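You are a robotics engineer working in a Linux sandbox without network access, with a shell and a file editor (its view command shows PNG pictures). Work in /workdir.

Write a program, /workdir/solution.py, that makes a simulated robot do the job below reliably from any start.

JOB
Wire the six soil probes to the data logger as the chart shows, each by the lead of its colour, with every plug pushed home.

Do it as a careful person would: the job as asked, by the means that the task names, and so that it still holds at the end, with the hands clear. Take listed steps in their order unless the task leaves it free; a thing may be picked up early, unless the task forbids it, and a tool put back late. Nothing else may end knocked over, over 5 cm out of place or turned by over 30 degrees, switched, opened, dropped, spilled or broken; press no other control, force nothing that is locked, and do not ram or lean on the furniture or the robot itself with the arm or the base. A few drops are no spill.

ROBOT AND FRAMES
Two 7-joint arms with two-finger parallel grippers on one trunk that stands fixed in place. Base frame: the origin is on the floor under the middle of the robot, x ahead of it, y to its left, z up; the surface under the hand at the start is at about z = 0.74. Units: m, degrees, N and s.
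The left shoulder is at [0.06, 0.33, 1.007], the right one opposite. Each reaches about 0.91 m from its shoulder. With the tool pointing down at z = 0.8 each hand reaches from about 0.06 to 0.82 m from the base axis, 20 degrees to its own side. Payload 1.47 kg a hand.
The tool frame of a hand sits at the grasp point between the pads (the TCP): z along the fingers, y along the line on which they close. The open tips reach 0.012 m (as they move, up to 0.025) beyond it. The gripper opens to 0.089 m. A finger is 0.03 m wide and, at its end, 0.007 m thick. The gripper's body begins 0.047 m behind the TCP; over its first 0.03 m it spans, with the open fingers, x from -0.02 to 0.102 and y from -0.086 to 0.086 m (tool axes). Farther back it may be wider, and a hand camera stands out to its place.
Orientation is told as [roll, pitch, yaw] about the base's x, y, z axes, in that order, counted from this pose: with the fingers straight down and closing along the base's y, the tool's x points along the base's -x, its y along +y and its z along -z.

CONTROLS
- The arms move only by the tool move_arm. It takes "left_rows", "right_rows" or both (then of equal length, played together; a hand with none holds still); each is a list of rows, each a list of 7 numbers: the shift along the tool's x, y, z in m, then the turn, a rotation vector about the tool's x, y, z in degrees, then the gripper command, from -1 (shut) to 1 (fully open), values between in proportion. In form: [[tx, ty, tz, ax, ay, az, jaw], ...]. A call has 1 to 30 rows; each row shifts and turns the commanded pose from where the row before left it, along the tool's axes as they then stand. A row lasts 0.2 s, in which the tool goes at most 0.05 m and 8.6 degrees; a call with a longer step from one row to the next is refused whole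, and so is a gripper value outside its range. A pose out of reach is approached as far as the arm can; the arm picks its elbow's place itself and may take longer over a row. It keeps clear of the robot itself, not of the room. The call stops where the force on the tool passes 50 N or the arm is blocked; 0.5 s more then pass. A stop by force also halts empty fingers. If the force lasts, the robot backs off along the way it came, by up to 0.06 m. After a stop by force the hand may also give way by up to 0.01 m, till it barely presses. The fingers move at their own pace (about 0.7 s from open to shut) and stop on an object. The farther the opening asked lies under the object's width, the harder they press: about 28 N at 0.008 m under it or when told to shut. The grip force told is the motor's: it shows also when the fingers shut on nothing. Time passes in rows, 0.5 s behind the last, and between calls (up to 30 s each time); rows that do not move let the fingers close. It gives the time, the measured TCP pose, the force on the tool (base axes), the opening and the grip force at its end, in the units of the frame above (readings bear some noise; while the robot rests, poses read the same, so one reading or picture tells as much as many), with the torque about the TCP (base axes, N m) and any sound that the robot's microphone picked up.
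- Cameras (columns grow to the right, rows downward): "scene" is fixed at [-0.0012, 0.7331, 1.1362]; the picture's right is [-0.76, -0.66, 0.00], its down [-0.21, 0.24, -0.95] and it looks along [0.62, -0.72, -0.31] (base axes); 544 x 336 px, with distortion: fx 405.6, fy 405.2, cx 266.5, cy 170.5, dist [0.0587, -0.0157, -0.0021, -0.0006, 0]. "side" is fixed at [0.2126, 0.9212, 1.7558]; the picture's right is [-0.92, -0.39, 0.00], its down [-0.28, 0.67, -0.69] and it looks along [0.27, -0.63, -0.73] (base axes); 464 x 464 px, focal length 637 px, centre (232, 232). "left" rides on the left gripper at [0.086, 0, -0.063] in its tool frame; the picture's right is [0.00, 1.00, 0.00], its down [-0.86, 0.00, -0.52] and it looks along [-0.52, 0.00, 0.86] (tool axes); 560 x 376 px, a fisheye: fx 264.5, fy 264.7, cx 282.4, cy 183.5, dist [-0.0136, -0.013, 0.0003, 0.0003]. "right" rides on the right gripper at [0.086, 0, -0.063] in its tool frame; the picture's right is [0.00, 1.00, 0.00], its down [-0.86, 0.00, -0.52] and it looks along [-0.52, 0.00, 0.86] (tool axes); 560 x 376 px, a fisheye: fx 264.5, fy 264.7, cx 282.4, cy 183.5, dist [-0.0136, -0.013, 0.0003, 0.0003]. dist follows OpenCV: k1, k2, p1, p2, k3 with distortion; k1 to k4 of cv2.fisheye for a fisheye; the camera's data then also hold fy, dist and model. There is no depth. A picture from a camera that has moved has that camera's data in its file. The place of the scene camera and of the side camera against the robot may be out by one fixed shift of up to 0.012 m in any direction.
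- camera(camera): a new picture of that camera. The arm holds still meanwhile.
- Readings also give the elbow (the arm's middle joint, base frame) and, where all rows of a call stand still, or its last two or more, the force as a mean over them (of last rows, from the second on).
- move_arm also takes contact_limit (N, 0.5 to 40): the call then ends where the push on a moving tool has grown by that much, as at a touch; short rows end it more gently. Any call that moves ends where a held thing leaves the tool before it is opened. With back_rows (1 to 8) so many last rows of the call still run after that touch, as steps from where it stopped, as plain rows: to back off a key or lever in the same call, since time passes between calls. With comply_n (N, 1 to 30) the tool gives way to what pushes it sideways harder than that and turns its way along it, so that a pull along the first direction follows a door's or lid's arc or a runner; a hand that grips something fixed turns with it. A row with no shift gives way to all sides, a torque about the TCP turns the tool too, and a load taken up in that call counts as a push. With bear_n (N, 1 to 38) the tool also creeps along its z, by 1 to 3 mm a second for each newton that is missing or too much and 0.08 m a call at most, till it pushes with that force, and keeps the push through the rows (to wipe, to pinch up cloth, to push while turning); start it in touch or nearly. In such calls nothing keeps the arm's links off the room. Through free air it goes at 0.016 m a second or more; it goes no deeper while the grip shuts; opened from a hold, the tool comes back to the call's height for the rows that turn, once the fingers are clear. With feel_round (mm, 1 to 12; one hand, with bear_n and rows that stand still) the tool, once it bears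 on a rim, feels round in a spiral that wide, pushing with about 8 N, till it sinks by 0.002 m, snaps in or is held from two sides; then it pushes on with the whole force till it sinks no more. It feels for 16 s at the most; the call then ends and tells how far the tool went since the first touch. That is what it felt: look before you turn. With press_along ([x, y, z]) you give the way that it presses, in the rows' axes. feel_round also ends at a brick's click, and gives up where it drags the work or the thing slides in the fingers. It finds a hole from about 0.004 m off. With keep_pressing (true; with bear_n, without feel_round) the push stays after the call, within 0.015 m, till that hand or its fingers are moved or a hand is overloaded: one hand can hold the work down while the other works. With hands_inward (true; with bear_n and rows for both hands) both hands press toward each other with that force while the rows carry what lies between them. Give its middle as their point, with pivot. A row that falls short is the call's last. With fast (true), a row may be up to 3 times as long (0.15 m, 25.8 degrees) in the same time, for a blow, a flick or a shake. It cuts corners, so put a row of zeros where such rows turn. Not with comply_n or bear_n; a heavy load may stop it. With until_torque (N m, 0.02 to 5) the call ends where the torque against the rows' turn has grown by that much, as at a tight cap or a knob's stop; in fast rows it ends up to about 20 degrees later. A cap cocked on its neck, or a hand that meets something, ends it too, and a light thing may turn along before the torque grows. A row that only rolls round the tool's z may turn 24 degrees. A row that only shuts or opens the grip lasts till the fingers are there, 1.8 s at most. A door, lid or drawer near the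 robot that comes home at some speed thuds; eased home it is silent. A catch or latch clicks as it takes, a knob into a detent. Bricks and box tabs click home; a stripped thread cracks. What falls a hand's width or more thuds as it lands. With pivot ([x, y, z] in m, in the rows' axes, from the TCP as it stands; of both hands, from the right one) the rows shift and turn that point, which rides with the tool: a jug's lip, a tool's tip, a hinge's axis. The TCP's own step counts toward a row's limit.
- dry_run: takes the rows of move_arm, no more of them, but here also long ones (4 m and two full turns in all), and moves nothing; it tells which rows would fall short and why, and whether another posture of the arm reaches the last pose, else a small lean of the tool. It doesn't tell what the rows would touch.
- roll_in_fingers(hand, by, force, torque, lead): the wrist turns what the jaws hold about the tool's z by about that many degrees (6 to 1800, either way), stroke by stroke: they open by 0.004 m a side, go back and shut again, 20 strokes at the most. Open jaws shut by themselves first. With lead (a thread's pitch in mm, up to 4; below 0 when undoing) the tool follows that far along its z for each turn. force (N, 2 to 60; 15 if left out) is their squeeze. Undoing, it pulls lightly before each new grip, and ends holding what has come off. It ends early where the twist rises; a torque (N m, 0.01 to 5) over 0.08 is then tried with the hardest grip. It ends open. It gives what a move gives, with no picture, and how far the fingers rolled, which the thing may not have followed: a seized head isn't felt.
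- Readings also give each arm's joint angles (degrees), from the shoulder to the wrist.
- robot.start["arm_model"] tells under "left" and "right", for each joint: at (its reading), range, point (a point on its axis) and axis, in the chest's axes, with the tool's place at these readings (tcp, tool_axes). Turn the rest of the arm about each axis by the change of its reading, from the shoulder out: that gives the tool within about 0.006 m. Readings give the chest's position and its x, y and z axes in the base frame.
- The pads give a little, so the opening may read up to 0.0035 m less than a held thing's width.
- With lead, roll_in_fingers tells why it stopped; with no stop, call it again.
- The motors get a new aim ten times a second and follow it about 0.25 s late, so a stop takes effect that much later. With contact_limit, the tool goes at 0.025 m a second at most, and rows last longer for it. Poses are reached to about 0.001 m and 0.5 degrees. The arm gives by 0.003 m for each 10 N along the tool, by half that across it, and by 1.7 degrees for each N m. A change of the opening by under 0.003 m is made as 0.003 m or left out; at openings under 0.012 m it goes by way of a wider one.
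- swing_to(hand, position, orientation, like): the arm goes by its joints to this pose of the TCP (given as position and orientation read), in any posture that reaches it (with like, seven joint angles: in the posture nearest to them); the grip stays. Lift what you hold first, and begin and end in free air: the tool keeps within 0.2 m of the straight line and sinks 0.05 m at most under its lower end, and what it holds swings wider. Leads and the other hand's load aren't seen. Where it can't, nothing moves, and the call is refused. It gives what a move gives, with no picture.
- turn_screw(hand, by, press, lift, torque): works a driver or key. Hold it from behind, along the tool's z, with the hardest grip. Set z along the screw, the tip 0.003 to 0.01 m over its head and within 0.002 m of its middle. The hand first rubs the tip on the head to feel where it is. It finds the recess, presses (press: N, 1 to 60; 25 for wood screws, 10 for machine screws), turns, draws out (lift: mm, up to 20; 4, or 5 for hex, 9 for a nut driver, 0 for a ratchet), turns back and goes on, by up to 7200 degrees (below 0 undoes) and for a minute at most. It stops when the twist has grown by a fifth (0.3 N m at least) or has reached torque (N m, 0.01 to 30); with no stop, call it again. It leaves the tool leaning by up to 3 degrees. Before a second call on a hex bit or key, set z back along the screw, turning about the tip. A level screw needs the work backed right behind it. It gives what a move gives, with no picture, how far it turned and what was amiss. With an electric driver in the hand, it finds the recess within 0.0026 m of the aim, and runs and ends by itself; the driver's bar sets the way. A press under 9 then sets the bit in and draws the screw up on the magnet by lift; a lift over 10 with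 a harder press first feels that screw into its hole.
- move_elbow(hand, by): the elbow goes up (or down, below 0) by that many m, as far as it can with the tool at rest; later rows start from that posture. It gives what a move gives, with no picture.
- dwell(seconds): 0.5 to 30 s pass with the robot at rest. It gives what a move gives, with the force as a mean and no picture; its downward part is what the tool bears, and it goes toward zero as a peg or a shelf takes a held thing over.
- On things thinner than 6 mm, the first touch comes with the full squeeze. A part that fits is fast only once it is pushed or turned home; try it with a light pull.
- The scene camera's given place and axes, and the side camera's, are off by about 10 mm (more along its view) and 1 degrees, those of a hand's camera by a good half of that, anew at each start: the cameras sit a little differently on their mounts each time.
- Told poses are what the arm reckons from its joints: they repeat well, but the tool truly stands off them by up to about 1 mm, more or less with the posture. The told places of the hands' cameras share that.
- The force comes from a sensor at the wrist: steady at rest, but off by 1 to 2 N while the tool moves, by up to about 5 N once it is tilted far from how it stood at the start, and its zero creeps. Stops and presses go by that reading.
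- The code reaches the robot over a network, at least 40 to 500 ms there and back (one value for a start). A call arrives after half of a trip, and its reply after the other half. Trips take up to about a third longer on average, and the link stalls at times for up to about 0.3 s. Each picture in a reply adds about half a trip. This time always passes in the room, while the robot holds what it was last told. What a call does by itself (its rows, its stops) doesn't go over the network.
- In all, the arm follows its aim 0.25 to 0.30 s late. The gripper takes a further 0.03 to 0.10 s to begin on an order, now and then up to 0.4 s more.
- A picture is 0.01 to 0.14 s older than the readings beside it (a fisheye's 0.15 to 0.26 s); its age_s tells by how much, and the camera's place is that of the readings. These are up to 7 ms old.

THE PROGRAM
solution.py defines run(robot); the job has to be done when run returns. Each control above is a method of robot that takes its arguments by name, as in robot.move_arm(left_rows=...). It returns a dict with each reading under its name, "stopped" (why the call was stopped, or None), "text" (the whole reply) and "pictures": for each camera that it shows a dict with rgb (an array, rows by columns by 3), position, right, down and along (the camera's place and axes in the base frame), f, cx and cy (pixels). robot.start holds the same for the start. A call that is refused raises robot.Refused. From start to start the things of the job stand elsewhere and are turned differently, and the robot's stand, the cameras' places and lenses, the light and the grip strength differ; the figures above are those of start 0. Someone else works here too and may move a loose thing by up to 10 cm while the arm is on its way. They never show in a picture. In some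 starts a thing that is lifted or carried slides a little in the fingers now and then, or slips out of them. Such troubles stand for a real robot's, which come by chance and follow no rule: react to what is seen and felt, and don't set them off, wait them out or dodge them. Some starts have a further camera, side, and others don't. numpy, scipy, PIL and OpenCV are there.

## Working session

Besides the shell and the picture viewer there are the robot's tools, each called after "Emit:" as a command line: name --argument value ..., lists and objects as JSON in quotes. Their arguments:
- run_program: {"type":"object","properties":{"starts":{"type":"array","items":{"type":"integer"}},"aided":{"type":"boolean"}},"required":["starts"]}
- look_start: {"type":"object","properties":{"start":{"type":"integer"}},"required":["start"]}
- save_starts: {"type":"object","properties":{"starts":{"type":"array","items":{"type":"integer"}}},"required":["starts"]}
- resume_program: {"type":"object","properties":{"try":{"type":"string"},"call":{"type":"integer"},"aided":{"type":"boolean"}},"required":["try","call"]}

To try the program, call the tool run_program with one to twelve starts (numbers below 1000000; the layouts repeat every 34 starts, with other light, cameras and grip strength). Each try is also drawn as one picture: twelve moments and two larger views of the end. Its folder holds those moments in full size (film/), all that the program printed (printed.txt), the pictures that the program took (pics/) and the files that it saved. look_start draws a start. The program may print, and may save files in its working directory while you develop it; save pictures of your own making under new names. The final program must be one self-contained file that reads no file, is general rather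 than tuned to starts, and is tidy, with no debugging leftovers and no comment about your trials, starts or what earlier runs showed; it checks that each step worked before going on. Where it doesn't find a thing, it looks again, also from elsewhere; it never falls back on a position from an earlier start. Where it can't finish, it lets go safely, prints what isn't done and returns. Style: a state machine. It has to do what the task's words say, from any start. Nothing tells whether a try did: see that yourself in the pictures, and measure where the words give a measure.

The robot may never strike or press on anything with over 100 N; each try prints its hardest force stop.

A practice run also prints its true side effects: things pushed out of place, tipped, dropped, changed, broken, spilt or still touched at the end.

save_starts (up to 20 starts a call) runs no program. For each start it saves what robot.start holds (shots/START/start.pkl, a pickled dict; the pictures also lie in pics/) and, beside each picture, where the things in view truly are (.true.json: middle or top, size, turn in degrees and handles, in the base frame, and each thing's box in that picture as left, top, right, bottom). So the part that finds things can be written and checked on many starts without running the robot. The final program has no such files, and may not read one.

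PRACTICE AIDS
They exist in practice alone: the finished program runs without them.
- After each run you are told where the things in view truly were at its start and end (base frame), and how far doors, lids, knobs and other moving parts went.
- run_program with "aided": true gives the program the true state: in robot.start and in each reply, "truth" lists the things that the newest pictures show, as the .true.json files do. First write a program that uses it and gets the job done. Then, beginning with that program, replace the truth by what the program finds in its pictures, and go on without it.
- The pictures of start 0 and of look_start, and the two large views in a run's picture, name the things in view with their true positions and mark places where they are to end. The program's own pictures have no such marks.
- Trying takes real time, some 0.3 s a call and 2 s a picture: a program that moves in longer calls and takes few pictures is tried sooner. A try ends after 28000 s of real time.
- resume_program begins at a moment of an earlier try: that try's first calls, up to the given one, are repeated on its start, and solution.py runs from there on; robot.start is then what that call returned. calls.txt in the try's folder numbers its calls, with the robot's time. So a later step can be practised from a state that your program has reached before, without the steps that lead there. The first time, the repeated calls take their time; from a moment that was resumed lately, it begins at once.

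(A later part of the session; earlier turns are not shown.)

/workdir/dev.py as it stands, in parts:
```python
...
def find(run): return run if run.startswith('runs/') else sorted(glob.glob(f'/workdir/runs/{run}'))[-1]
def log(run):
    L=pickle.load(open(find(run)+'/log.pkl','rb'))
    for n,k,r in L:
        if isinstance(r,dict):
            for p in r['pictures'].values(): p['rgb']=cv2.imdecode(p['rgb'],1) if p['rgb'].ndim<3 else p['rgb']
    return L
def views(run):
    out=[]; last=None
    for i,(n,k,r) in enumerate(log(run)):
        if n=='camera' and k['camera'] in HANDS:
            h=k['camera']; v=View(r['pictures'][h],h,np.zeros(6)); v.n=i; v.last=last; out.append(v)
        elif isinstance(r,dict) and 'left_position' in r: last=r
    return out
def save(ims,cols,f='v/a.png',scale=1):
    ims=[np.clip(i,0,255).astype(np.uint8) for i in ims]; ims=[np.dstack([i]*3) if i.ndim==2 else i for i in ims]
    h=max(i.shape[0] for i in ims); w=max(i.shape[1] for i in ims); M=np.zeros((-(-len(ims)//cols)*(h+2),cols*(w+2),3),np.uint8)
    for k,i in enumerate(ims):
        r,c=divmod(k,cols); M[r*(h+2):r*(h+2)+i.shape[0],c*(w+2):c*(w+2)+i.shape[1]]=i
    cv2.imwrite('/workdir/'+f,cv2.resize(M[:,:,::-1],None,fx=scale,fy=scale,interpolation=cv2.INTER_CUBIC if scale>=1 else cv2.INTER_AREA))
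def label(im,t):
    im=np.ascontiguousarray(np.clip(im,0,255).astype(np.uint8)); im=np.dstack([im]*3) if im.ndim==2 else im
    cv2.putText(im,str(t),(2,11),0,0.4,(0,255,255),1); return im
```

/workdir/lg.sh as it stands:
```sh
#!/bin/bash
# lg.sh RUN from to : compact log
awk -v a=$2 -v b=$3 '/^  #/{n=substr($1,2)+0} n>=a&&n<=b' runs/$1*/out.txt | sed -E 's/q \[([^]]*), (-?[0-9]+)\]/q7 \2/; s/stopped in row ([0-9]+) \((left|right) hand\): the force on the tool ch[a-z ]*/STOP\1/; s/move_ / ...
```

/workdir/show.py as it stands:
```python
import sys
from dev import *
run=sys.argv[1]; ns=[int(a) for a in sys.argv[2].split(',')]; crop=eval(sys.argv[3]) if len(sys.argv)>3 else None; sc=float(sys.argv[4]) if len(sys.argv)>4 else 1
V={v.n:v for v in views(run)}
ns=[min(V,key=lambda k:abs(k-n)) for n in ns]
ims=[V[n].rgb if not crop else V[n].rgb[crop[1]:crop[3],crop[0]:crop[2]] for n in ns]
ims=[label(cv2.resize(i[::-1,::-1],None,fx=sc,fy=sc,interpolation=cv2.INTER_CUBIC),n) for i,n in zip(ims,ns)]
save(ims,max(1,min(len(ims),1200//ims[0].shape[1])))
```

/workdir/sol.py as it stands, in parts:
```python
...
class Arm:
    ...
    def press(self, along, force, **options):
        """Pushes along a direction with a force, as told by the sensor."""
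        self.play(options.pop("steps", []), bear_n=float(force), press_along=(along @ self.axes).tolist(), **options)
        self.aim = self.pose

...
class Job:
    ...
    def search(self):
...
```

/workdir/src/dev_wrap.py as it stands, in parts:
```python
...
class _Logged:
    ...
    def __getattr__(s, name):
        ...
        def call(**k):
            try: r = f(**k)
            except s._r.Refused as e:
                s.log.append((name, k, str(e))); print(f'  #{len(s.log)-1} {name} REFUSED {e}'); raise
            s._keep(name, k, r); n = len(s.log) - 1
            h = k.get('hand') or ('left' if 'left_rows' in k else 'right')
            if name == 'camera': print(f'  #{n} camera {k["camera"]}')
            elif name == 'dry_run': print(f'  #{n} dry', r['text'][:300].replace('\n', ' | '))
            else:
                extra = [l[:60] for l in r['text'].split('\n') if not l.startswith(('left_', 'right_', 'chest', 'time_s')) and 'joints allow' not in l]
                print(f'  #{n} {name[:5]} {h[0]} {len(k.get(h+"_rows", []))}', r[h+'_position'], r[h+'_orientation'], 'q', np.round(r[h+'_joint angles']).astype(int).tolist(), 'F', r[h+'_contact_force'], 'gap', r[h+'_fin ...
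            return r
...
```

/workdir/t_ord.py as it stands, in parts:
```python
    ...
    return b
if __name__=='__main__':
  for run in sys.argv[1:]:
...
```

```bash
cd /workdir && python sl.py 069_start24 0 200; ./lg.sh 069_start24 58 92 170; cat pushes.py | head -30
```

```text
boxes [(0.689, 0.332, -5.2), (0.705, 0.05, -2.2), (0.683, -0.221, -15.2)]
45 blue 0.421,-0.088,87 c0.15 >2.0 r-60 (7,0,9,0) r26/12 d5.2(4.1|1) 10.6 15.7 REGRIP @-5.9 12.9 18.8 REGRIP MOVED12 @None !80 REGRIP: the blue plug has fallen off its socket BOX2 +11 -0 -4.4
88 red 0.444,0.111,-97 c0.01 >0.0 l-60 (7,0,9,0) d6.8(2.9|2) 10.9 SNAP 14.6
119 green 0.634,0.151,-86 c0.02 >0.2 l-60 (7,0,9,0) d4.4(4.3|1) 10.0 10.9 SNAP 14.5
151 yellow 0.524,0.117,-94 c0.01 >0.1 l-60 (7,0,9,0) d4.9(4.3|3) SNAP 13.6
182 purple 0.639,0.029,92 c0.07 >2.2 r-60 (7,-7,9,0) r14/12
  #58 r 13 [0.4944 -0.1161 0.8295] [8.8 -7.2 51.7] q7 101 F [0.2 0.3 0.0] gap 0.0128 t 145.5 
  #59 r 13 [0.5306 -0.1231 0.8302] [13.2 -6.9 34.3] q7 117 F [0.0 0.1 -0.4] gap 0.0128 t 148.9 
  #60 r 13 [0.5679 -0.1313 0.83] [17.3 -6.6 16.9] q7 132 F [0.1 0.0 -0.2] gap 0.0128 t 152.4 
  #61 r 13 [0.6042 -0.1391 0.8298] [22.0 -6.2 -0.8] q7 148 F [-0.1 0.1 -0.3] gap 0.0128 t 155.8 
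  #62 r 4 [0.6107 -0.1459 0.8304] [26.0 -6.5 -18.2] q7 161 F [-0.2 0.4 -0.5] gap 0.0128 t 157.4 
  #63 r 14 [0.6412 -0.1479 0.859] [26.0 -6.5 -18.0] q7 163 F [-0.1 0.3 -0.4] gap 0.0128 t 161.1 
  #64 r 2 [0.641 -0.1481 0.8586] [26.0 -6.5 -18.1] q7 163 F [-0.3 0.2 -0.6] gap 0.0128 t 162.3 
 == AIM  (cpu 34)
  #65 camera right
  moved 0.001032422269094841
 == FEEL  (cpu 34)
  #66 r 5 [0.6567 -0.152 0.8043] [26.4 -6.2 -18.1] q7 162 F [0.0 0.3 -0.4] gap 0.0128 t 166.9 
  #67 r 13 [0.6662 -0.1538 0.8038] [25.9 -5.9 -18.1] q7 163 F [-1.4 0.9 -0.4] gap 0.0128 t 170.5 >> STOP13
  #68 r 4 [0.6648 -0.1538 0.8042] [26.1 -5.7 -17.6] q7 162 F [-0.2 4.6 -2.1] gap 0.0128 t 172.1 
  depth 0.0051950865681255785 3.884982833383261 4.0985566913758005 1.3159912794462785
 == PUSH  (cpu 34)
  #69 r 8 [0.6714 -0.1556 0.8037] [26.2 -5.9 -17.5] q7 161 F [-9.7 4.6 2.6] gap 0.0128 t 174.6 
  push 10.928344055531742 10.583853483688324 [-10.4863  -1.6177   3.    ]
  #70 r 8 [0.6763 -0.1564 0.8037] [26.1 -6.3 -17.7] q7 161 F [-5.9 4.8 1.8] gap 0.0128 t 177.0 
  push 11.678344055531742 15.691650638279885 [-6.8704 -2.8031  2.2   ]
 == REGRIP  (cpu 34)
  #71 r 1 [0.6763 -0.1564 0.8037] [26.3 -6.2 -17.7] q7 161 F [0.0 0.2 -0.3] gap 0.0216 t 179.1 
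  #72 r 5 [0.6543 -0.1533 0.848] [25.9 -6.6 -18.2] q7 162 F [-0.1 0.4 -0.1] gap 0.0216 t 181.0 
  #73 camera right
  moved 0.0037345677712824097
  seen 2 0 -5.9 0.74
  #74 r 4 [0.672 -0.1523 0.7991] [26.3 -6.2 -19.2] q7 162 F [0.1 0.2 -0.2] gap 0.0216 t 185.0 
  #75 r 1 [0.672 -0.1523 0.7992] [26.3 -6.2 -19.2] q7 162 F [0.0 0.4 -0.3] gap 0.0128 t 186.2 
 == PUSH  (cpu 34)
  #76 r 8 [0.6777 -0.1519 0.799] [26.4 -6.0 -19.0] q7 162 F [-6.6 3.5 2.3] gap 0.0128 t 188.6 
  push 10.809795681141328 12.936391435055972 [-7.3548 -1.2988  2.5   ]
  #77 r 8 [0.6832 -0.1536 0.7988] [26.5 -6.3 -18.9] q7 161 F [-6.6 4.6 2.9] gap 0.0128 t 191.0 
  push 11.559795681141328 18.75708029286853 [-7.6618 -2.3551  3.1   ]
 == REGRIP  (cpu 34)
  #78 r 1 [0.6832 -0.1536 0.7989] [26.6 -6.2 -19.0] q7 161 F [0.1 0.3 -0.3] gap 0.0216 t 192.7 
  #79 r 5 [0.6606 -0.1505 0.8424] [26.2 -6.6 -19.5] q7 162 F [-0.1 0.4 -0.3] gap 0.0216 t 194.6 
  #80 camera right
  moved 0.011736608320490127
  seen 2 0 None
REGRIP: the blue plug has fallen off its socket
 == RECOVER  (cpu 34)
  #81 r 3 [0.6611 -0.1508 0.9299] [26.1 -6.6 -19.5] q7 167 F [-0.1 0.2 -0.3] gap 0.0216 t 196.6 
  #82 camera right
 == PLAN [0.6889 0.3323 0.7848 -5.2] [0.7047 0.0502 0.7849 -2.2] [0.6939 -0.2219 0.7848 -19.6] (cpu 35)
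 == LOOK red [0.4392 0.1117 0.7464] yaw -100 sc 0.96 c 0.02 > 0.0 left sw -60 grip (7 0 9 0) roll 0/12 (cpu 41)
  #83 r 12 [0.3302 -0.3512 0.9693] [0.3 0.0 40.8] q7 87 F [0.3 0.1 0.2] gap 0.0216 t 207.1 
  #84 l 1 [0.3295 0.4494 0.9907] [0.1 0.3 68.9] q7 -115 F [0.0 -0.9 -0.1] gap 0.0888 t 208.2 
  #85 swing l 0 [0.4805 0.0794 0.9796] [0.0 0.2 -111.5] q7 65 F [0.2 -0.3 0.0] gap 0.0888 t 212.7 
  #86 l 9 [0.4411 0.1224 0.9302] [0.1 -7.0 -100.1] q7 66 F [0.1 0.0 0.0] gap 0.0888 t 215.3 
  #87 l 1 [0.4411 0.1224 0.9302] [0.1 -6.9 -100.1] q7 66 F [0.0 0.1 0.2] gap 0.0216 t 216.9 
  #88 camera left
 == GRIP red [0.4435 0.1112 0.7464] yaw -97 sc 0.96 c 0.01 > 0.0 left sw -60 grip (7 0 9 0) roll 0/12 (cpu 43)
  #89 l 2 [0.4461 0.1346 0.8647] [-0.2 -6.9 -96.5] q7 64 F [0.1 -0.4 -0.5] gap 0.0216 t 220.4 
  #90 l 4 [0.4449 0.1274 0.8061] [0.0 -6.9 -96.6] q7 61 F [0.2 0.0 -0.3] gap 0.0216 t 224.0 
  #91 camera left
  #92 l 1 [0.4445 0.1246 0.7834] [-0.1 -6.9 -96.5] q7 60 F [0.1 -0.4 -0.2] gap 0.0216 t 226.3 
import sys,re
from dev import *
for run in sys.argv[1:]:
    txt=open(find(run)+'/out.txt').read().split('\n'); L=log(run); n=0; cur=None; out=[]
    for l in txt:
        m=re.match(r'  #(\d+)',l)
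        if m: n=int(m.group(1))
        if l.startswith(' == GRIP'): g=re.search(r'> (\S+) (\w)\w+ sw (\S+) grip (.*?) roll (\S+)',l).groups()
        if l.startswith(' == '):
            if cur is not None:
                ks=[i for i in range(cur+1,n+1) if L[i][0]=='move_arm']; k=L[ks[0]][1]; h='left' if 'left_rows' in k else 'right'
                r0=L[cur-1][2] if L[cur-1][0]=='move_arm' else L[cur][2]; P0=np.array(L[cur][2][h+'_position']); F0=np.array(r0[h+'_contact_force']); M0=np.array(r0[h+'_wrist_torque'])
                adv=[(np.array(L[i][2][h+'_position'])-P0)[0]*1000 for i in ks]
                i=ks[-2] if len(ks)>1 else ks[-1]
                f=np.array(L[i][2][h+'_contact_force'])-F0; m=np.array(L[i][2][h+'_wrist_torque'])-M0+np.cross([-0.030,0,0.018],f)
                print(run[-3:],cur,*g,'SNAP' if 'snap' in L[ks[-1]][2]['text'] else 'no  ',' '.join(f'{a:.1f}' for a in adv),'|',np.round(f,1),np.round(m,2), 'q4',round(L[i][2][h+'_joint angles'][3]))
                cur=None
            if l.startswith(' == PUSH'): cur=n
```

```bash
cd /workdir && python show.py 069_start7 613,615,619,626 "(0,0,560,376)" 1.05
```

```text
(no output)
```

View /workdir/v/a.png

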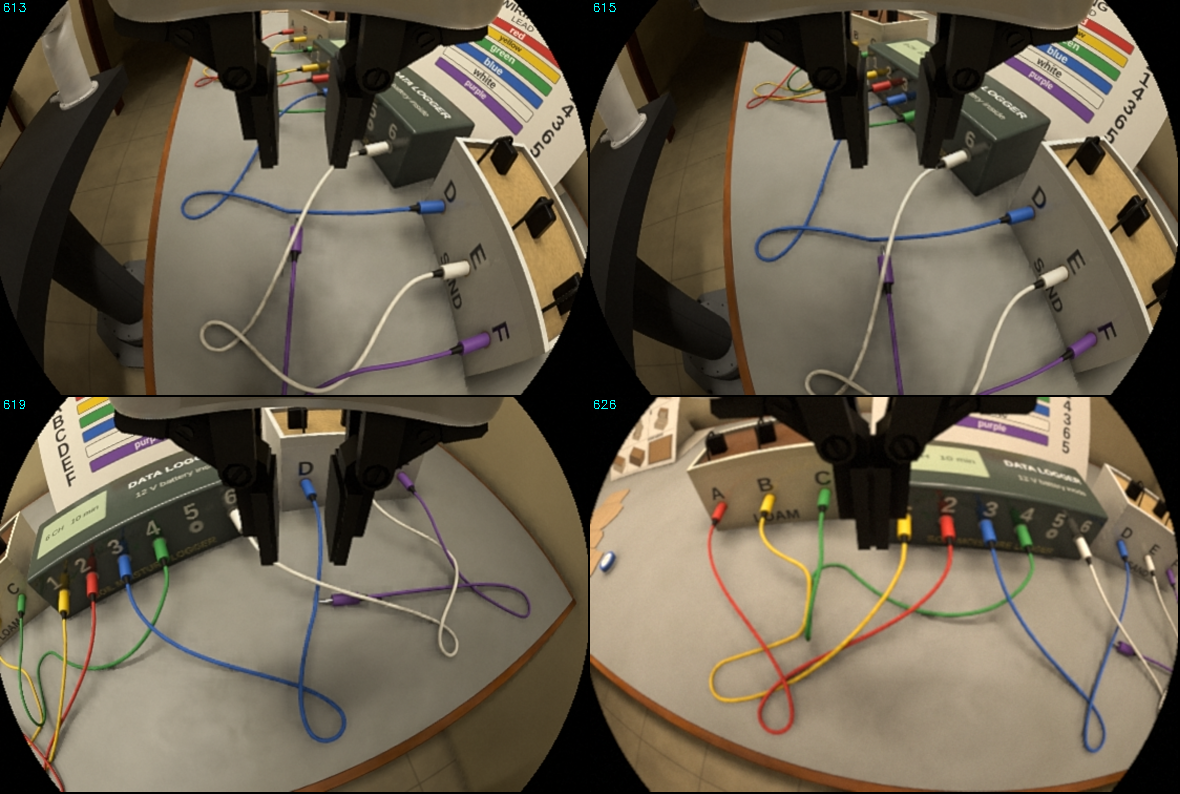

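```bash
cd /workdir && cat > pstat.py <<'E'
import sys,re,glob,collections
import numpy as np
R=collections.defaultdict(list)
for d in sorted(sum((glob.glob(f'/workdir/runs/{r}_start*') for r in sys.argv[1:]),[])):
    cur=None
    for l in open(d+'/out.txt'):
        if l.startswith(' == GRIP'):
            g=re.search(r'> (\S+) (\w)\w+ sw (\S+) grip (.*?) roll (\S+)',l).groups(); cur=dict(s=g[0],arm=g[1]+g[2],roll=g[4],F=[],run=d[-11:].split('start')[1],snap=False)
        elif l.startswith('  push') and cur:
            v=[float(x) for x in re.findall(r'-?\d+\.\d*',l)]; cur['F'].append(v)
        elif 'heard: snap' in l and cur: cur['snap']=True
        elif l.startswith('  moved') and cur and cur['F']:
            cur['moved']=float(l.split()[1])*1000; R[cur['s']].append(cur); cur=None
for s in sorted(R):
    print(s,' '.join(f"{len(c['F'])}:{-min(f[2] for f in c['F']):.0f}"+('' if c['snap'] else 'X')+(f"(m{c['moved']:.1f},s{c['run']},{c['roll']})" if c['moved']>1.2 else '') for c in R[s]))
E
python pstat.py 069; for r in 1 12 4 18 19 21 22 23 7 13 17 24; do grep -h "== GRIP" runs/069_start$r/out.txt | grep -o "> [0-9.]* [a-z]* sw [-0-9]*.*roll [-0-9/]*$" | awk '{print $2,substr($3,1,1) $5,$NF}'; done | sort | uniq -c | awk '{printf "%s:%s %s x%s; ", $2,$3,$4,$1}'
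```

```text
0.0 2:10 2:9 2:9 2:9 4:13 2:10 2:9 2:9 2:8 2:8 2:7 3:13
0.1 2:14 2:14 2:14 3:16 2:14X 2:17 1:9 2:14 2:16 1:8 6:16 3:15
0.2 4:13 3:12 2:10 2:8 4:13 2:11 3:12 4:13 3:11 3:13 8:14X 3:11
1.0 3:11 6:11 1:3X 3:8 5:9X(m2.4,s19,0/12) 6:12(m1.4,s21,7/6) 7:12 3:9 8:13X 4:11 3:10
1.1 2:12 5:12 2:11 6:14 8:13X(m1.8,s18,-7/12) 7:15 2:10 3:13 2:9 4:13 3:12 3:10
1.2 1:8 2:13 2:13 1:7 2:13 2:12 1:7 2:14 2:13 1:8 3:15 2:13
1.3 1:8 2:14 1:7 1:3 4:15 2:15 1:6 2:13 1:7(m1.3,s23,0/12) 3:13 1:12X 1:6
1.4 2:12 3:11 3:11 2:12 2:11 2:13 2:11 2:11 4:13 2:12
1.5 4:10(m1.2,s1,-7/12) 4:12 3:10 3:10 1:0X 1:5X(m1.5,s19,-7/12) 2:7X 6:11 5:11 5:9 4:11 3:10 7:12X(m5.4,s7,-7/12)
2.0 6:14 3:14 2:9(m2.0,s13,20/12) 3:12 7:13(m2.4,s18,0/12) 2:10 2:10 4:11 3:14 2:10X(m3.7,s24,26/12) 2:7X(m11.2,s24,26/12) 3:11 4:11
2.1 1:7 2:13 2:15 1:6 4:15 2:13 1:4 1:7 2:15 2:10(m9.3,s24,20/12) 2:13 2:14
2.2 2:8 3:11 2:10 2:9 3:11 2:10 3:13 3:13 4:14 2:7X(m5.5,s24,14/12) 3:12 3:14
```

```bash
cd /workdir && python sl.py 069_start17 | cut -c1-220; python sl.py 069_start13 300 | cut -c1-200
```

```text
boxes [(0.687, 0.318, 7.1), (0.656, 0.053, 2.5), (0.684, -0.209, -15.5)]
45 red 0.420,0.197,-107 c0.10 >0.0 l-60 (7,0,9,0) d4.9(4.9|-3) 8.9 SNAP 12.5
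79 blue 0.431,-0.074,75 c0.07 >2.0 r-60 (12,0,9,0) r26/12 d2.4(0.4|-0) d2.1(0.2|-0) d2.3(0.1|-0) d3.4(0.1|2) d2.3(0.2|-0) d2.3(0.0|0) d2.3(0.1|-0) d2.6(0.3|0) !124 FEEL: the blue plug doesn't find its socket
139 blue 0.537,-0.005,46 c0.13 >2.0 r-60 (12,0,9,0) r26/12 d6.9(3.5|1) 13.0 14.9 SNAP 18.1
202 green 0.614,0.165,-96 c0.24 >0.2 r-25 (0,20,-16,0) relay
230 green 0.464,0.140,-103 c0.02 >0.2 l-60 (7,0,9,0) r-14/12 d5.6(4.9|1) 8.8 SNAP 13.1
261 yellow 0.550,0.074,-80 c0.03 >0.1 l-60 (7,0,9,0) d5.8(3.8|1) 9.6 10.4 SNAP 14.6
294 purple 0.620,-0.047,83 c0.19 >2.2 l-60 (0,-20,9,0) relay SLIP !308 PUT_DOWN: the purple plug has slipped out of the fingers
315 purple 0.602,-0.016,84 c0.25 >2.2 l-60 RAKE
328 purple 0.554,-0.022,102 c0.24 >2.2 r-60 (0,0,-32,2) relay
353 purple 0.515,0.012,117 c0.13 >2.2 r-60 (7,0,9,2) r7/12 d6.0(3.9|4) 11.6 SNAP 16.2 BOX2 -2 -1 -0.5
384 white 0.508,-0.075,98 c0.51 >2.1 r-60 (0,0,32,-6) relay !390 GRIP: the fingers don't get the white plug alone
394 white 0.509,-0.075,97 c0.70 >2.1 r-60 (0,0,32,-6) relay !400 GRIP: the fingers don't get the white plug alone
404 white 0.508,-0.075,96 c0.80 >2.1 r-60 (12,0,9,-6) r14/12 !410 GRIP: the fingers don't get the white plug alone
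416 white 0.508,-0.076,96 c0.88 >2.1 r-60 (0,0,-32,-6) relay !422 GRIP: the fingers don't get the white plug alone
426 white 0.508,-0.076,96 c0.94 >2.1 r-60 (0,0,32,-6) relay !432 GRIP: the fingers don't get the white plug alone
436 white 0.508,-0.076,97 c0.99 >2.1 r-60 (0,0,-5,-6) relay !442 GRIP: the fingers don't get the white plug alone
446 white 0.508,-0.076,97 c1.09 >2.1 r-60 (0,0,-32,-6) relay !452 GRIP: the fingers don't get the white plug alone
456 white 0.508,-0.076,97 c1.14 >2.1 r-60 (0,0,32,-6) relay !462 GRIP: the fingers don't get the white plug alone
466 white 0.506,-0.075,96 c1.17 >2.1 r-60 (0,12,-32,6) relay !473 GRIP: the fingers don't get the white plug alone
477 white 0.507,-0.075,96 c1.21 >2.1 r-60 (0,0,-5,-6) relay !483 GRIP: the fingers don't get the white plug alone
487 white 0.507,-0.076,95 c1.35 >2.1 r-60 (12,0,9,-6) r14/12 !493 GRIP: the fingers don't get the white plug alone
499 white 0.506,-0.076,96 c1.41 >2.1 r-60 (0,0,32,6) relay !505 GRIP: the fingers don't get the white plug alone
509 blue 0.489,-0.050,99 c0.33 >1.2 r-60 (0,0,-32,0) relay
535 blue 0.489,0.017,97 c0.01 >1.2 l10 (3,0,9,0) d4.8(3.5|5) SNAP 14.2
568 green 0.572,0.150,-74 c0.07 >1.3 r-25 (7,7,9,0) r-7/12 d4.7(5.5|3) SNAP 14.2
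599 white 0.507,-0.076,95 c0.87 >2.1 r-25 (0,0,-32,-6) relay
622 white 0.465,-0.084,95 c0.07 >2.1 r-60 (7,0,9,0) r20/12 d6.6(3.7|3) SNAP 16.1
657 red 0.469,0.225,-128 c0.14 >1.1 l-60 (7,0,9,0) r-14/12 !666 GRIP: the red plug is not held well enough to be pushed
682 red 0.557,0.208,-93 c0.14 >1.1 l-60 (7,0,9,0) r-14/12 d6.2(3.4|5) 9.6 10.1 10.5 11.7 12.5 SNAP 17.1
734 purple 0.601,-0.077,6 c0.41 >1.4 l10 (3,0,9,0) !739 GRIP: the left arm fell short of its goal
743 purple 0.600,-0.077,4 c0.41 >1.4 l10 (3,0,9,0) !748 GRIP: the left arm fell short of its goal
752 purple 0.600,-0.077,4 c0.41 >1.4 l10 (3,0,9,0) !757 GRIP: the left arm fell short of its goal
761 purple 0.600,-0.077,4 c0.41 >1.4 l10 (3,0,9,0) !766 GRIP: the left arm fell short of its goal
776 purple 0.601,-0.077,4 c0.34 >1.4 l10 (0,-12,-32,0) relay !780 GRIP: the left arm was stopped on its way
784 purple 0.600,-0.078,7 c0.33 >1.4 l10 (0,-7,-32,0) relay !790 GRIP: the fingers don't get the purple plug alone
794 purple 0.600,-0.078,5 c0.41 >1.4 l10 (3,0,9,0) !799 GRIP: the left arm fell short of its goal
803 purple 0.600,-0.078,4 c0.41 >1.4 l10 (3,0,9,0) !808 GRIP: the left arm fell short of its goal
814 yellow 0.535,0.064,-80 c0.22 >1.0 l10 (0,0,32,0) relay
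840 yellow 0.488,0.039,-83 c0.04 >1.0 l-60 (3,0,9,0) r-7/12 MOVED9 d1.3(0.1|0) d5.2(4.6|2) 5.1 REGRIP @-15.6 REGRIP @-15.8 1.9 7.8 17.4 REGRIP MOVED14 @-18.9 !898 PUSH: the yellow plug has slipped out of the fingers REGR
918 purple 0.601,-0.074,2 c0.41 >1.4 l10 (7,0,9,0) !929 GRIP: the left arm was stopped on its way !932 PUT_DOWN: the left arm was stopped on its way
940 purple 0.600,-0.072,8 c0.41 >1.4 l10 (7,0,9,0) !951 GRIP: the hand with the purple plug is held back
962 purple 0.599,-0.071,9 c0.48 >1.4 r-60 (0,7,-32,0) relay !966 GRIP: the right arm was stopped on its way
975 purple 0.600,-0.071,13 c0.47 >1.4 l10 (0,-7,-32,0) relay !979 GRIP: the left arm was stopped on its way
983 purple 0.599,-0.071,12 c0.48 >1.4 l10 (0,-7,-32,0) relay !989 GRIP: the fingers don't get the purple plug alone !992 Not done: the yellow plug is not home in its logger. !992 Not done: the purple plug is not home in 
boxes [(0.666, 0.378, 17.0), (0.662, 0.099, -2.8), (0.698, -0.173, -4.0)]
 d5.4(3.1|4) 10.6 SNAP 14.7
319 red 0.477,0.228,-82 c0.02 >1.1 l-60 (3,0,9,0) d5.6(3.6|1) 10.9 SNAP 14.9
350 green 0.547,0.116,-111 c0.06 >1.3 l-60 (7,0,9,0) r-14/12 d6.0(2.6|2) SNAP 14.4
382 blue 0.469,0.074,109 c0.02 >1.2 l10 (3,0,9,0) d5.6(3.4|5) 13.2 SNAP 15.6
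415 purple 0.542,-0.019,90 c0.20 >1.4 l10 (0,0,-16,0) relay
438 purple 0.496,-0.076,116 c0.03 >1.4 l10 (3,0,9,0) d4.9(4.3|1) 10.0 10.6 SNAP 13.9
473 white 0.551,0.042,85 c0.01 >1.5 l10 (3,0,9,0) d4.8(2.9|4) 9.6 12.2 SNAP 14.5 BOX1 +1 +1 +0.1
506 yellow 0.618,0.283,32 c0.44 >1.0 l10 (3,0,9,0) r7/12 !513 GRIP: the fingers don't get the yellow plug alone
517 yellow 0.618,0.283,33 c0.64 >1.0 l10 (3,0,9,0) r7/12 !523 GRIP: the fingers don't get the yellow plug alone
529 yellow 0.617,0.283,32 c0.72 >1.0 l-60 (0,-20,-16,0) relay !533 GRIP: the left arm was stopped on its way
537 yellow 0.617,0.284,33 c0.72 >1.0 l-60 (0,-20,-16,0) relay !541 GRIP: the left arm was stopped on its way
545 yellow 0.617,0.283,33 c0.72 >1.0 l-60 (0,-16,-16,0) relay !549 GRIP: the left arm was stopped on its way
553 yellow 0.617,0.284,32 c0.72 >1.0 l-60 (0,-20,-16,0) relay !557 GRIP: the left arm was stopped on its way
561 yellow 0.617,0.283,33 c0.72 >1.0 l-60 (0,-16,-16,0) relay !565 GRIP: the left arm was stopped on its way
569 yellow 0.617,0.283,32 c0.72 >1.0 l-60 (0,-20,-16,0) relay !573 GRIP: the left arm was stopped on its way
577 yellow 0.617,0.283,32 c0.72 >1.0 l-60 (0,-20,-16,0) relay !581 GRIP: the left arm was stopped on its way
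585 yellow 0.617,0.283,33 c0.72 >1.0 l-60 (0,-16,-16,0) relay !589 GRIP: the left arm was stopped on its way
593 yellow 0.617,0.284,33 c0.72 >1.0 l-60 (0,-20,-16,0) relay !597 GRIP: the left arm was stopped on its way
601 yellow 0.617,0.283,33 c0.72 >1.0 l-60 (0,-16,-16,0) relay !605 GRIP: the left arm was stopped on its way
609 yellow 0.617,0.283,33 c0.72 >1.0 l-60 (0,-20,-16,0) relay !613 GRIP: the left arm was stopped on its way
617 yellow 0.617,0.283,33 c0.72 >1.0 l-60 (0,-20,-16,0) relay !621 GRIP: the left arm was stopped on its way
625 yellow 0.617,0.283,32 c0.72 >1.0 l-60 (0,-20,-16,0) relay !629 GRIP: the left arm was stopped on its way
633 yellow 0.617,0.283,32 c0.72 >1.0 l-60 (0,-20,-16,0) relay !637 GRIP: the left arm was stopped on its way
641 yellow 0.617,0.283,32 c0.72 >1.0 l-60 (0,-20,-16,0) relay !645 GRIP: the left arm was stopped on its way
651 yellow 0.617,0.284,32 c0.72 >1.0 l-60 (0,-20,-16,0) relay !655 GRIP: the left arm was stopped on its way
659 yellow 0.617,0.284,32 c0.72 >1.0 l-60 (0,-16,-16,0) relay !663 GRIP: the left arm was stopped on its way
667 yellow 0.617,0.283,32 c0.72 >1.0 l-60 (0,-20,-16,0) relay !671 GRIP: the left arm was stopped on its way
675 yellow 0.617,0.283,32 c0.72 >1.0 l-60 (0,-20,-16,0) relay !679 GRIP: the left arm was stopped on its way
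683 yellow 0.617,0.283,32 c0.72 >1.0 l-60 (0,-20,-16,0) relay !687 GRIP: the left arm was stopped on its way
691 yellow 0.617,0.284,32 c0.72 >1.0 l-60 (0,-16,-16,0) relay !695 GRIP: the left arm was stopped on its way
699 yellow 0.617,0.283,32 c0.72 >1.0 l-60 (0,-16,-16,0) relay !703 GRIP: the left arm was stopped on its way
707 yellow 0.617,0.284,33 c0.72 >1.0 l-60 (0,-20,-16,0) relay !711 GRIP: the left arm was stopped on its way
715 yellow 0.617,0.284,33 c0.72 >1.0 l-60 (0,-20,-16,0) relay !719 GRIP: the left arm was stopped on its way
723 yellow 0.618,0.284,33 c0.71 >1.0 l-60 (0,-20,-16,0) relay !727 GRIP: the left arm was stopped on its way
731 yellow 0.617,0.284,33 c0.71 >1.0 l-60 (0,-20,-16,0) relay !735 GRIP: the left arm was stopped on its way
739 yellow 0.617,0.284,33 c0.71 >1.0 l-60 (0,-20,-16,0) relay !743 GRIP: the left arm was stopped on its way
747 yellow 0.617,0.284,33 c0.71 >1.0 l-60 (0,-20,-16,0) relay !751 GRIP: the left arm was stopped on its way !754 Not done: the yellow plug is not home in its logger.
```

```bash
cd /workdir && cat > mix.py <<'E'
import sys
from dev import *
# mix.py run:n[:x0,y0,x1,y1] ... -> v/a.png
ims=[]
for a in sys.argv[1:]:
    p=a.split(':'); V={v.n:v for v in views(p[0])}; n=min(V,key=lambda k:abs(k-int(p[1]))); im=V[n].rgb[::-1,::-1]
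    c=[int(x) for x in p[2].split(',')] if len(p)>2 else (0,0,560,376)
    im=im[c[1]:c[3],c[0]:c[2]]; s=590/im.shape[1]; im=cv2.resize(im,(590,396),interpolation=cv2.INTER_CUBIC)
    ims.append(label(im,f'{p[0][-7:]} {n}'))
save(ims,2)
E
python mix.py 069_start17:384 069_start17:387:140,80,420,268 069_start17:734 069_start17:737 069_start13:506 069_start13:509; ./lg.sh 069_start17 734 741 200;  ./lg.sh 069_start13 506 535 200
```

```text
  #734 camera left
 == GRIP purple [ 0.6008 -0.0775  0.7453] yaw 6 sc 0.69 c 0.41 > 1.4 left sw 10 grip (3 0 9 0) roll 0/12 (cpu 226)
  #735 l 2 [0.5858 -0.0793 0.8639] [0.1 -2.9 5.9] q7 -130 F [-0.3 0.2 -0.1] gap 0.0216 t 1600.9 
  #736 l 4 [0.5887 -0.0791 0.8039] [0.1 -3.0 6.0] q7 -130 F [-0.4 0.0 0.3] gap 0.0216 t 1604.4 
  #737 camera left
  #738 l 3 [0.5964 -0.0765 0.786] [-0.4 15.0 4.8] q7 -139 F [-1.0 0.1 1.1] gap 0.0216 t 1606.5 >> left hand out of reach approached as far as the arm can: ro
  #739 l 1 [0.5971 -0.0763 0.7869] [-0.3 14.9 4.8] q7 -139 F [-0.5 -0.1 1.2] gap 0.0216 t 1607.3 >> left hand out of reach approached as far as the arm can: ro
GRIP: the left arm fell short of its goal
 == RECOVER  (cpu 227)
  #740 l 5 [0.5336 -0.0284 0.9314] [-0.3 14.9 4.9] q7 -139 F [-0.6 -0.1 1.2] gap 0.0216 t 1609.2 
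  #741 camera left
 == PLAN [0.6884 0.3183 0.7831 7.0] [0.6567 0.0539 0.7838 2.3] [0.6830 -0.2094 0.7844 -16.1] (cpu 228)
 == LOOK purple [ 0.6008 -0.0775  0.7453] yaw 6 sc 0.67 c 0.41 > 1.4 left sw 10 grip (3 0 9 0) roll 0/12 (cpu 229)
  #506 camera left
 == GRIP yellow [0.6179 0.2828 0.7459] yaw 32 sc 1.02 c 0.44 > 1.0 left sw 10 grip (3 0 9 0) roll 7/12 (cpu 93)
  #507 l 2 [0.6061 0.2742 0.8641] [0.2 -2.9 32.5] q7 -126 F [-0.2 0.0 0.1] gap 0.0217 t 1179.9 
  #508 l 4 [0.6081 0.2763 0.8043] [0.1 -2.9 32.5] q7 -123 F [-0.3 0.2 0.4] gap 0.0217 t 1183.6 
  #509 camera left
  #510 l 1 [0.609 0.2768 0.7831] [0.1 -3.0 32.5] q7 -122 F [0.2 0.7 0.7] gap 0.0217 t 1185.9 
  #511 l 7 [0.6103 0.277 0.7725] [0.1 -3.1 32.5] q7 -121 F [0.6 1.0 3.1] gap 0.0217 t 1188.2 
  #512 l 14 [0.6105 0.2771 0.7721] [-0.2 -3.5 32.9] q7 -120 F [0.5 0.6 2.8] gap 0.0217 t 1190.4 >> STOP7
  #513 l 1 [0.6099 0.2776 0.7719] [-0.2 -3.5 33.0] q7 -120 F [0.8 0.8 2.8] gap 0.0217 t 1191.5 
GRIP: the fingers don't get the yellow plug alone
 == RECOVER  (cpu 94)
  #514 l 4 [0.6102 0.2772 0.9302] [-0.1 -3.2 32.9] q7 -130 F [-0.5 -0.2 0.0] gap 0.0217 t 1193.3 
  #515 camera left
 == PLAN [0.6658 0.3780 0.7840 17.2] [0.6634 0.0998 0.7844 -2.7] [0.6999 -0.1725 0.7844 -4.4] (cpu 95)
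 == LOOK yellow [0.6179 0.2828 0.7459] yaw 32 sc 1.00 c 0.64 > 1.0 left sw 10 grip (3 0 9 0) roll 7/12 (cpu 95)
  #516 l 9 [0.6103 0.2775 0.9298] [-0.2 -2.7 32.4] q7 -131 F [-0.3 -0.2 0.0] gap 0.0217 t 1198.2 
  #517 camera left
 == GRIP yellow [0.6178 0.2827 0.746 ] yaw 33 sc 1.03 c 0.64 > 1.0 left sw 10 grip (3 0 9 0) roll 7/12 (cpu 97)
  #518 l 2 [0.6052 0.2744 0.8649] [0.2 -2.8 32.3] q7 -127 F [-0.3 0.2 0.3] gap 0.0217 t 1201.6 
  #519 l 4 [0.6078 0.2762 0.8042] [0.2 -2.7 32.3] q7 -124 F [-0.1 0.3 0.1] gap 0.0217 t 1205.2 
  #520 camera left
  #521 l 1 [0.6078 0.277 0.7824] [0.2 -2.8 32.8] q7 -122 F [0.4 0.3 0.5] gap 0.0217 t 1207.5 
  #522 l 6 [0.6094 0.2772 0.7726] [0.1 -2.8 32.8] q7 -121 F [0.4 0.8 2.2] gap 0.0217 t 1210.0 >> STOP6
  #523 l 1 [0.6087 0.2767 0.7733] [0.1 -2.8 32.9] q7 -121 F [0.6 1.2 2.1] gap 0.0217 t 1211.0 
GRIP: the fingers don't get the yellow plug alone
 == RECOVER  (cpu 97)
  #524 l 4 [0.6078 0.2769 0.9296] [0.2 -2.8 32.8] q7 -130 F [0.2 0.1 0.1] gap 0.0217 t 1212.8 
  #525 camera left
 == PLAN [0.6658 0.3780 0.7840 17.2] [0.6634 0.0998 0.7844 -2.7] [0.6999 -0.1725 0.7844 -4.4] (cpu 98)
 == LOOK yellow [0.6178 0.2827 0.746 ] yaw 33 sc 1.00 c 0.72 > 1.0 left sw -60 grip (0 -20 -16 0) roll None spot [0.5661 0.3029 0.7459] 33 (cpu 99)
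  #526 l 5 [0.4591 0.2775 0.9888] [0.1 -2.9 32.9] q7 -148 F [-0.4 0.1 -0.2] gap 0.0217 t 1217.0 
  #527 swing l 0 [0.4797 0.0805 0.9795] [0.2 0.0 -39.8] q7 136 F [-0.3 0.2 -0.2] gap 0.0217 t 1223.6 
  #528 l 15 [0.6267 0.2983 0.9298] [-20.1 0.2 32.5] q7 171 F [-0.2 0.0 -0.4] gap 0.0217 t 1227.5 
  #529 camera left
 == GRIP yellow [0.617  0.2834 0.746 ] yaw 32 sc 1.04 c 0.72 > 1.0 left sw -60 grip (0 -20 -16 0) roll None spot [0.5661 0.3029 0.7459] 32 (cpu 100)
  #530 l 2 [0.6077 0.3278 0.8625] [-20.1 0.1 32.4] q7 162 F [-0.5 0.2 -0.3] gap 0.0217 t 1230.7 
  #531 l 4 [0.6192 0.3102 0.8063] [-20.0 0.0 32.5] q7 161 F [-0.1 0.5 0.2] gap 0.0217 t 1234.3 
  #532 camera left
  #533 l 1 [0.6207 0.3083 0.7977] [-20.2 0.0 32.9] q7 161 F [-2.9 0.4 3.9] gap 0.0217 t 1236.8 >> STOP1
GRIP: the left arm was stopped on its way
 == RECOVER  (cpu 101)
  #534 l 4 [0.6205 0.3062 0.9284] [-20.0 0.0 33.0] q7 170 F [-0.2 -0.6 -0.2] gap 0.0217 t 1238.4 
  #535 camera left
 == PLAN [0.6658 0.3780 0.7840 17.2] [0.6634 0.0998 0.7844 -2.7] [0.6999 -0.1725 0.7844 -4.4] (cpu 102)
 == LOOK yellow [0.617  0.2834 0.746 ] yaw 32 sc 1.01 c 0.72 > 1.0 left sw -60 grip (0 -20 -16 0) roll None spot [0.5661 0.3029 0.7459] 32 (cpu 102)
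```

View /workdir/v/a.png

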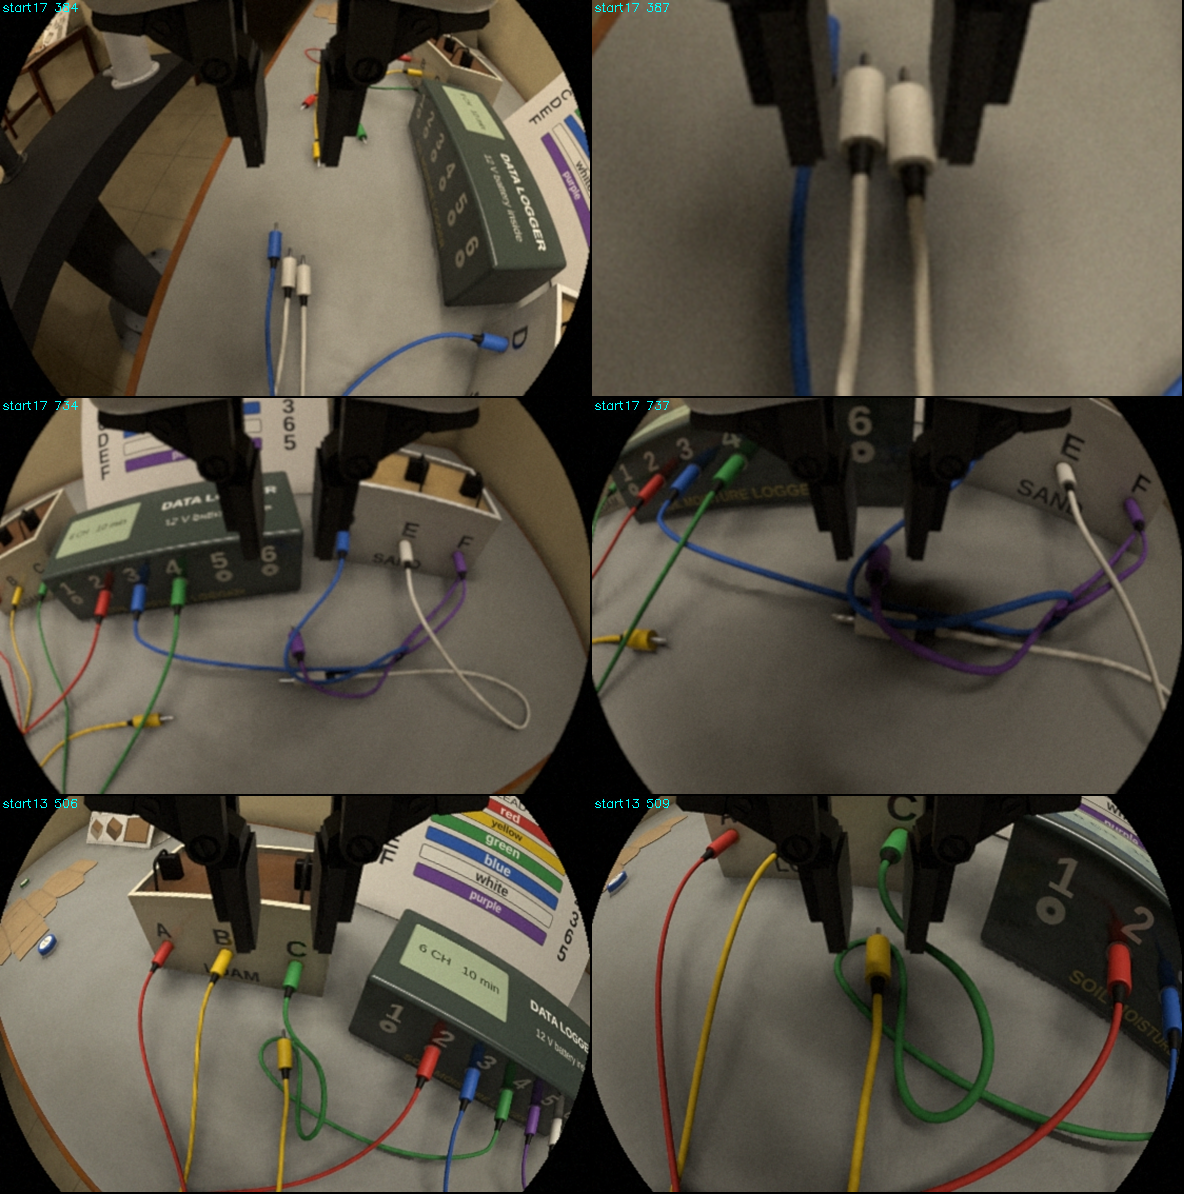

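```bash
cd /workdir && cat > mom.py <<'E'
import sys,re,glob
from dev import *
import sol
# for each push: per call  force | depth | moment about mouth (across, up)
def pushes(run):
    L=log(run); txt=open(find(run)+'/out.txt').read().split('\n'); n=0; out=[]; cur=None
    for l in txt:
        m=re.match(r'  #(\d+)',l)
        if m: n=int(m.group(1))
        if l.startswith(' == GRIP'):
            g=re.search(r'> (\S+) (\w+) sw (\S+) grip (.*?) roll (\S+)',l); g=g and g.groups()
        if l.startswith(' == FEEL'): u=n+1
        if l.startswith(' == PUSH'): cur=dict(g=g,n=n,u=u,c=[]); out.append(cur)
        if l.startswith(' == REGRIP'): u=None
        if l.startswith('  push') and cur['u']:
            k,r=L[n][1:]; h='left' if 'left_rows' in k else 'right'; r0=L[cur['u']][2]
            ax=sol.Rotation.from_euler('xyz',r[h+'_orientation'],degrees=True).as_matrix()@sol.FINGERS_DOWN
            f=np.array(r[h+'_contact_force'])-r0[h+'_contact_force']; al=ax@k['press_along']; ac=np.cross(al,[0,0,1])
            M=np.array(r[h+'_wrist_torque'])-r0[h+'_wrist_torque']-np.cross(ax@k['pivot'],f)
            cur['c'].append((-f@al,float(l.split()[2]),M@ac,M[2],f@ac,f[2],'snap' in r['text']))
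    return [p for p in out if p['c']]
if __name__=='__main__':
    for run in sys.argv[2:]:
        for p in pushes(run):
            if len(p['c'])>=int(sys.argv[1]):
                print(run[-7:],p['n'],p['g'][0],p['g'][1][0]+p['g'][2],p['g'][3].replace(' ',''),p['g'][4],' '.join(f"[{c[0]:.0f} {c[1]:.1f} {100*c[2]:.0f},{100*c[3]:.0f} {c[4]:.0f},{c[5]:.0f}]" for c in p['c']),'S' if p['c'][-1][-1] else 'X')
E
python mom.py 5 $(cd runs; ls -d 069_start*); echo; python mom.py 1 069_start12
```

```text
_start1 101 2.0 r-60 (7,0,9,0) 0/12 [10 9.0 -6,-1 -5,1] [10 9.4 -8,1 -5,2] [14 10.4 -6,6 -4,5] [13 11.0 -1,1 -4,2] [11 13.2 -6,-5 -4,2] [13 15.0 -8,-5 -4,2] S
start12 351 1.1 r-25 (12,0,9,0) 0/12 [10 9.9 -1,4 0,1] [11 10.8 -4,4 1,2] [10 11.8 -2,2 -2,1] [11 13.7 -2,-5 -2,1] [12 17.0 -5,-4 -1,3] S
start12 391 1.0 l-60 (12,0,9,0) -7/12 [8 10.5 -3,-1 -4,2] [10 10.9 -3,2 -4,1] [10 11.4 -7,-3 -5,3] [10 11.8 -11,2 -4,2] [8 13.6 -5,-2 -4,1] [11 16.0 -3,-2 -4,3] S
start17 706 1.1 l-60 (7,0,9,0) -14/12 [11 9.6 10,-3 -5,3] [10 10.1 6,-0 -4,4] [12 10.5 7,4 -3,3] [13 11.7 7,-3 -4,4] [12 12.5 6,4 -3,3] [11 17.1 8,1 -3,3] S
start18 143 2.0 l10 (12,0,9,0) 0/12 [9 8.7 -11,2 -7,2] [11 9.4 -1,2 -6,3] [12 10.3 3,0 -6,3] [12 11.5 -7,-5 -6,3] [13 12.4 -4,-2 -5,3] [12 13.6 -6,2 -3,3] [11 17.7 -1,-1 -3,2] S
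start18 366 1.1 r-25 (7,0,9,0) -7/12 [11 10.3 -0,5 0,2] [11 10.9 8,-3 -2,1] [13 11.6 -2,11 1,3] [10 12.4 -9,-2 -2,3] [10 12.9 -11,-1 -2,2] [13 13.4 -1,-0 -0,3] [13 13.9 -4,-2 -2,3] [10 15.9 -7,-3 -4,2] X
start19 294 1.1 l-60 (7,0,9,0) -14/12 [12 10.3 9,2 -5,3] [13 11.2 4,1 -3,3] [13 11.5 -0,-2 -4,3] [13 11.8 -9,-4 -4,3] [11 12.6 0,-3 -3,2] [12 13.9 -5,2 -3,4] [15 16.0 2,-0 -5,5] S
start19 387 1.0 r-25 (12,0,9,0) 0/12 [7 9.4 -5,-1 -1,-0] [5 10.7 -4,1 -3,-0] [9 12.3 -3,-3 -4,1] [9 13.8 -5,1 -3,3] [9 15.1 -7,-2 -4,2] X
start21 507 1.5 l10 (3,0,9,0) -14/6 [9 10.2 5,0 0,3] [9 10.7 4,-2 3,2] [11 10.6 6,1 3,3] [11 10.9 2,3 4,2] [11 11.7 -2,4 4,3] [8 15.1 2,2 6,2] S
start21 572 1.0 r-25 (3,0,9,0) 7/6 [8 8.6 -0,3 0,2] [9 9.1 6,-6 -2,2] [9 10.0 4,-1 -2,2] [9 10.9 9,-3 -3,0] [10 12.1 2,2 -4,2] [12 16.3 7,-6 -3,2] S
start22 498 1.5 l10 (12,0,9,0) -20/12 [9 8.8 3,2 1,2] [10 10.1 -3,3 2,2] [9 10.8 -7,-0 3,2] [8 12.2 -5,-2 4,1] [11 15.5 -3,-0 3,4] S
start22 535 1.0 l-60 (12,0,9,0) 7/12 [10 9.6 2,0 -4,1] [12 10.5 -6,-3 -4,3] [11 11.0 -4,2 -4,2] [11 12.1 -5,3 -4,3] [9 12.4 -3,1 -4,2] [11 14.0 -9,-3 -5,3] [12 16.8 -1,0 -3,4] S
start23 511 1.5 l10 (7,0,9,0) -20/6 [9 9.8 3,2 0,2] [8 10.5 -10,-4 2,2] [8 11.3 -8,-1 2,1] [9 12.5 -6,-2 4,1] [9 15.8 -9,-2 2,3] S
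start24 578 1.0 l-60 (3,0,9,0) 0/6 [10 9.8 6,-1 -3,2] [10 10.6 8,1 -4,2] [11 10.9 3,6 -3,3] [13 11.0 3,-1 -5,4] [9 11.3 -5,-2 -5,3] [12 11.4 3,0 -4,3] [12 11.5 -1,-1 -4,3] [12 11.9 -10,-3 -4,3] X
_start4 198 0.1 l-60 (7,0,9,0) 0/12 [13 7.2 -9,2 4,3] [11 7.9 -16,2 2,3] [16 8.7 -4,-0 2,4] [16 9.3 -5,1 0,3] [16 10.3 -9,2 -0,3] [11 13.9 -6,-2 -0,1] S
_start4 233 0.2 l-60 (7,7,9,0) 0/12 [10 7.4 -3,9 3,4] [11 7.8 -4,6 4,3] [10 8.4 -12,1 2,2] [10 8.7 -10,2 3,2] [13 9.4 -7,3 3,3] [13 10.0 -6,-4 3,4] [14 10.5 -1,-2 3,4] [12 11.3 -2,3 3,3] X
_start7 557 1.5 l10 (7,0,9,0) -7/12 [7 7.0 -4,1 2,-0] [8 9.2 -13,4 3,-0] [10 10.0 -8,-2 2,2] [11 11.5 -9,-1 2,2] [11 12.8 -6,7 4,2] [10 14.6 -10,-6 4,3] [12 15.9 -8,4 5,3] X

start12 68 0.0 l-60 (7,0,9,0) 0/12 [9 10.0 6,2 -3,3] [8 14.5 2,-1 -3,3] S
start12 126 2.2 r-60 (7,0,9,2) 0/12 [9 9.5 4,-1 4,3] [7 11.9 -0,-3 3,2] [11 14.4 -4,5 3,4] S
start12 158 2.1 r-60 (7,0,9,0) 0/12 [13 10.5 1,1 2,3] [13 14.7 -6,3 2,3] S
start12 215 0.2 l-60 (7,0,9,0) -7/12 [9 9.8 0,2 2,3] [8 12.7 1,-1 3,2] [12 14.5 -3,1 3,4] S
start12 248 2.0 r-60 (7,0,9,0) 7/12 [9 9.8 1,-2 -2,4] [10 11.5 3,-1 -2,5] [14 14.5 -2,-2 -1,5] S
start12 281 0.1 l-60 (7,0,9,0) 0/12 [8 12.5 0,1 3,2] [14 14.3 -4,6 2,4] S
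start12 314 1.2 l10 (3,0,9,0) 0/12 [8 12.3 -0,-2 -5,2] [13 14.5 -2,-1 -6,4] S
start12 351 1.1 r-25 (12,0,9,0) 0/12 [10 9.9 -1,4 0,1] [11 10.8 -4,4 1,2] [10 11.8 -2,2 -2,1] [11 13.7 -2,-5 -2,1] [12 17.0 -5,-4 -1,3] S
start12 391 1.0 l-60 (12,0,9,0) -7/12 [8 10.5 -3,-1 -4,2] [10 10.9 -3,2 -4,1] [10 11.4 -7,-3 -5,3] [10 11.8 -11,2 -4,2] [8 13.6 -5,-2 -4,1] [11 16.0 -3,-2 -4,3] S
start12 452 1.3 r-25 (12,0,9,0) -14/12 [12 11.2 -5,-1 5,4] [14 15.3 -1,0 5,4] S
start12 485 1.5 r-60 (7,0,9,4) 14/12 [8 9.6 1,1 5,3] [9 10.5 2,-4 5,4] [9 11.9 3,1 5,4] [12 14.6 0,8 6,5] S
start12 521 1.4 l10 (12,0,9,0) 0/12 [11 9.1 -3,-0 -0,3] [10 9.8 -3,6 2,1] [10 14.1 -5,-0 2,2] S
```

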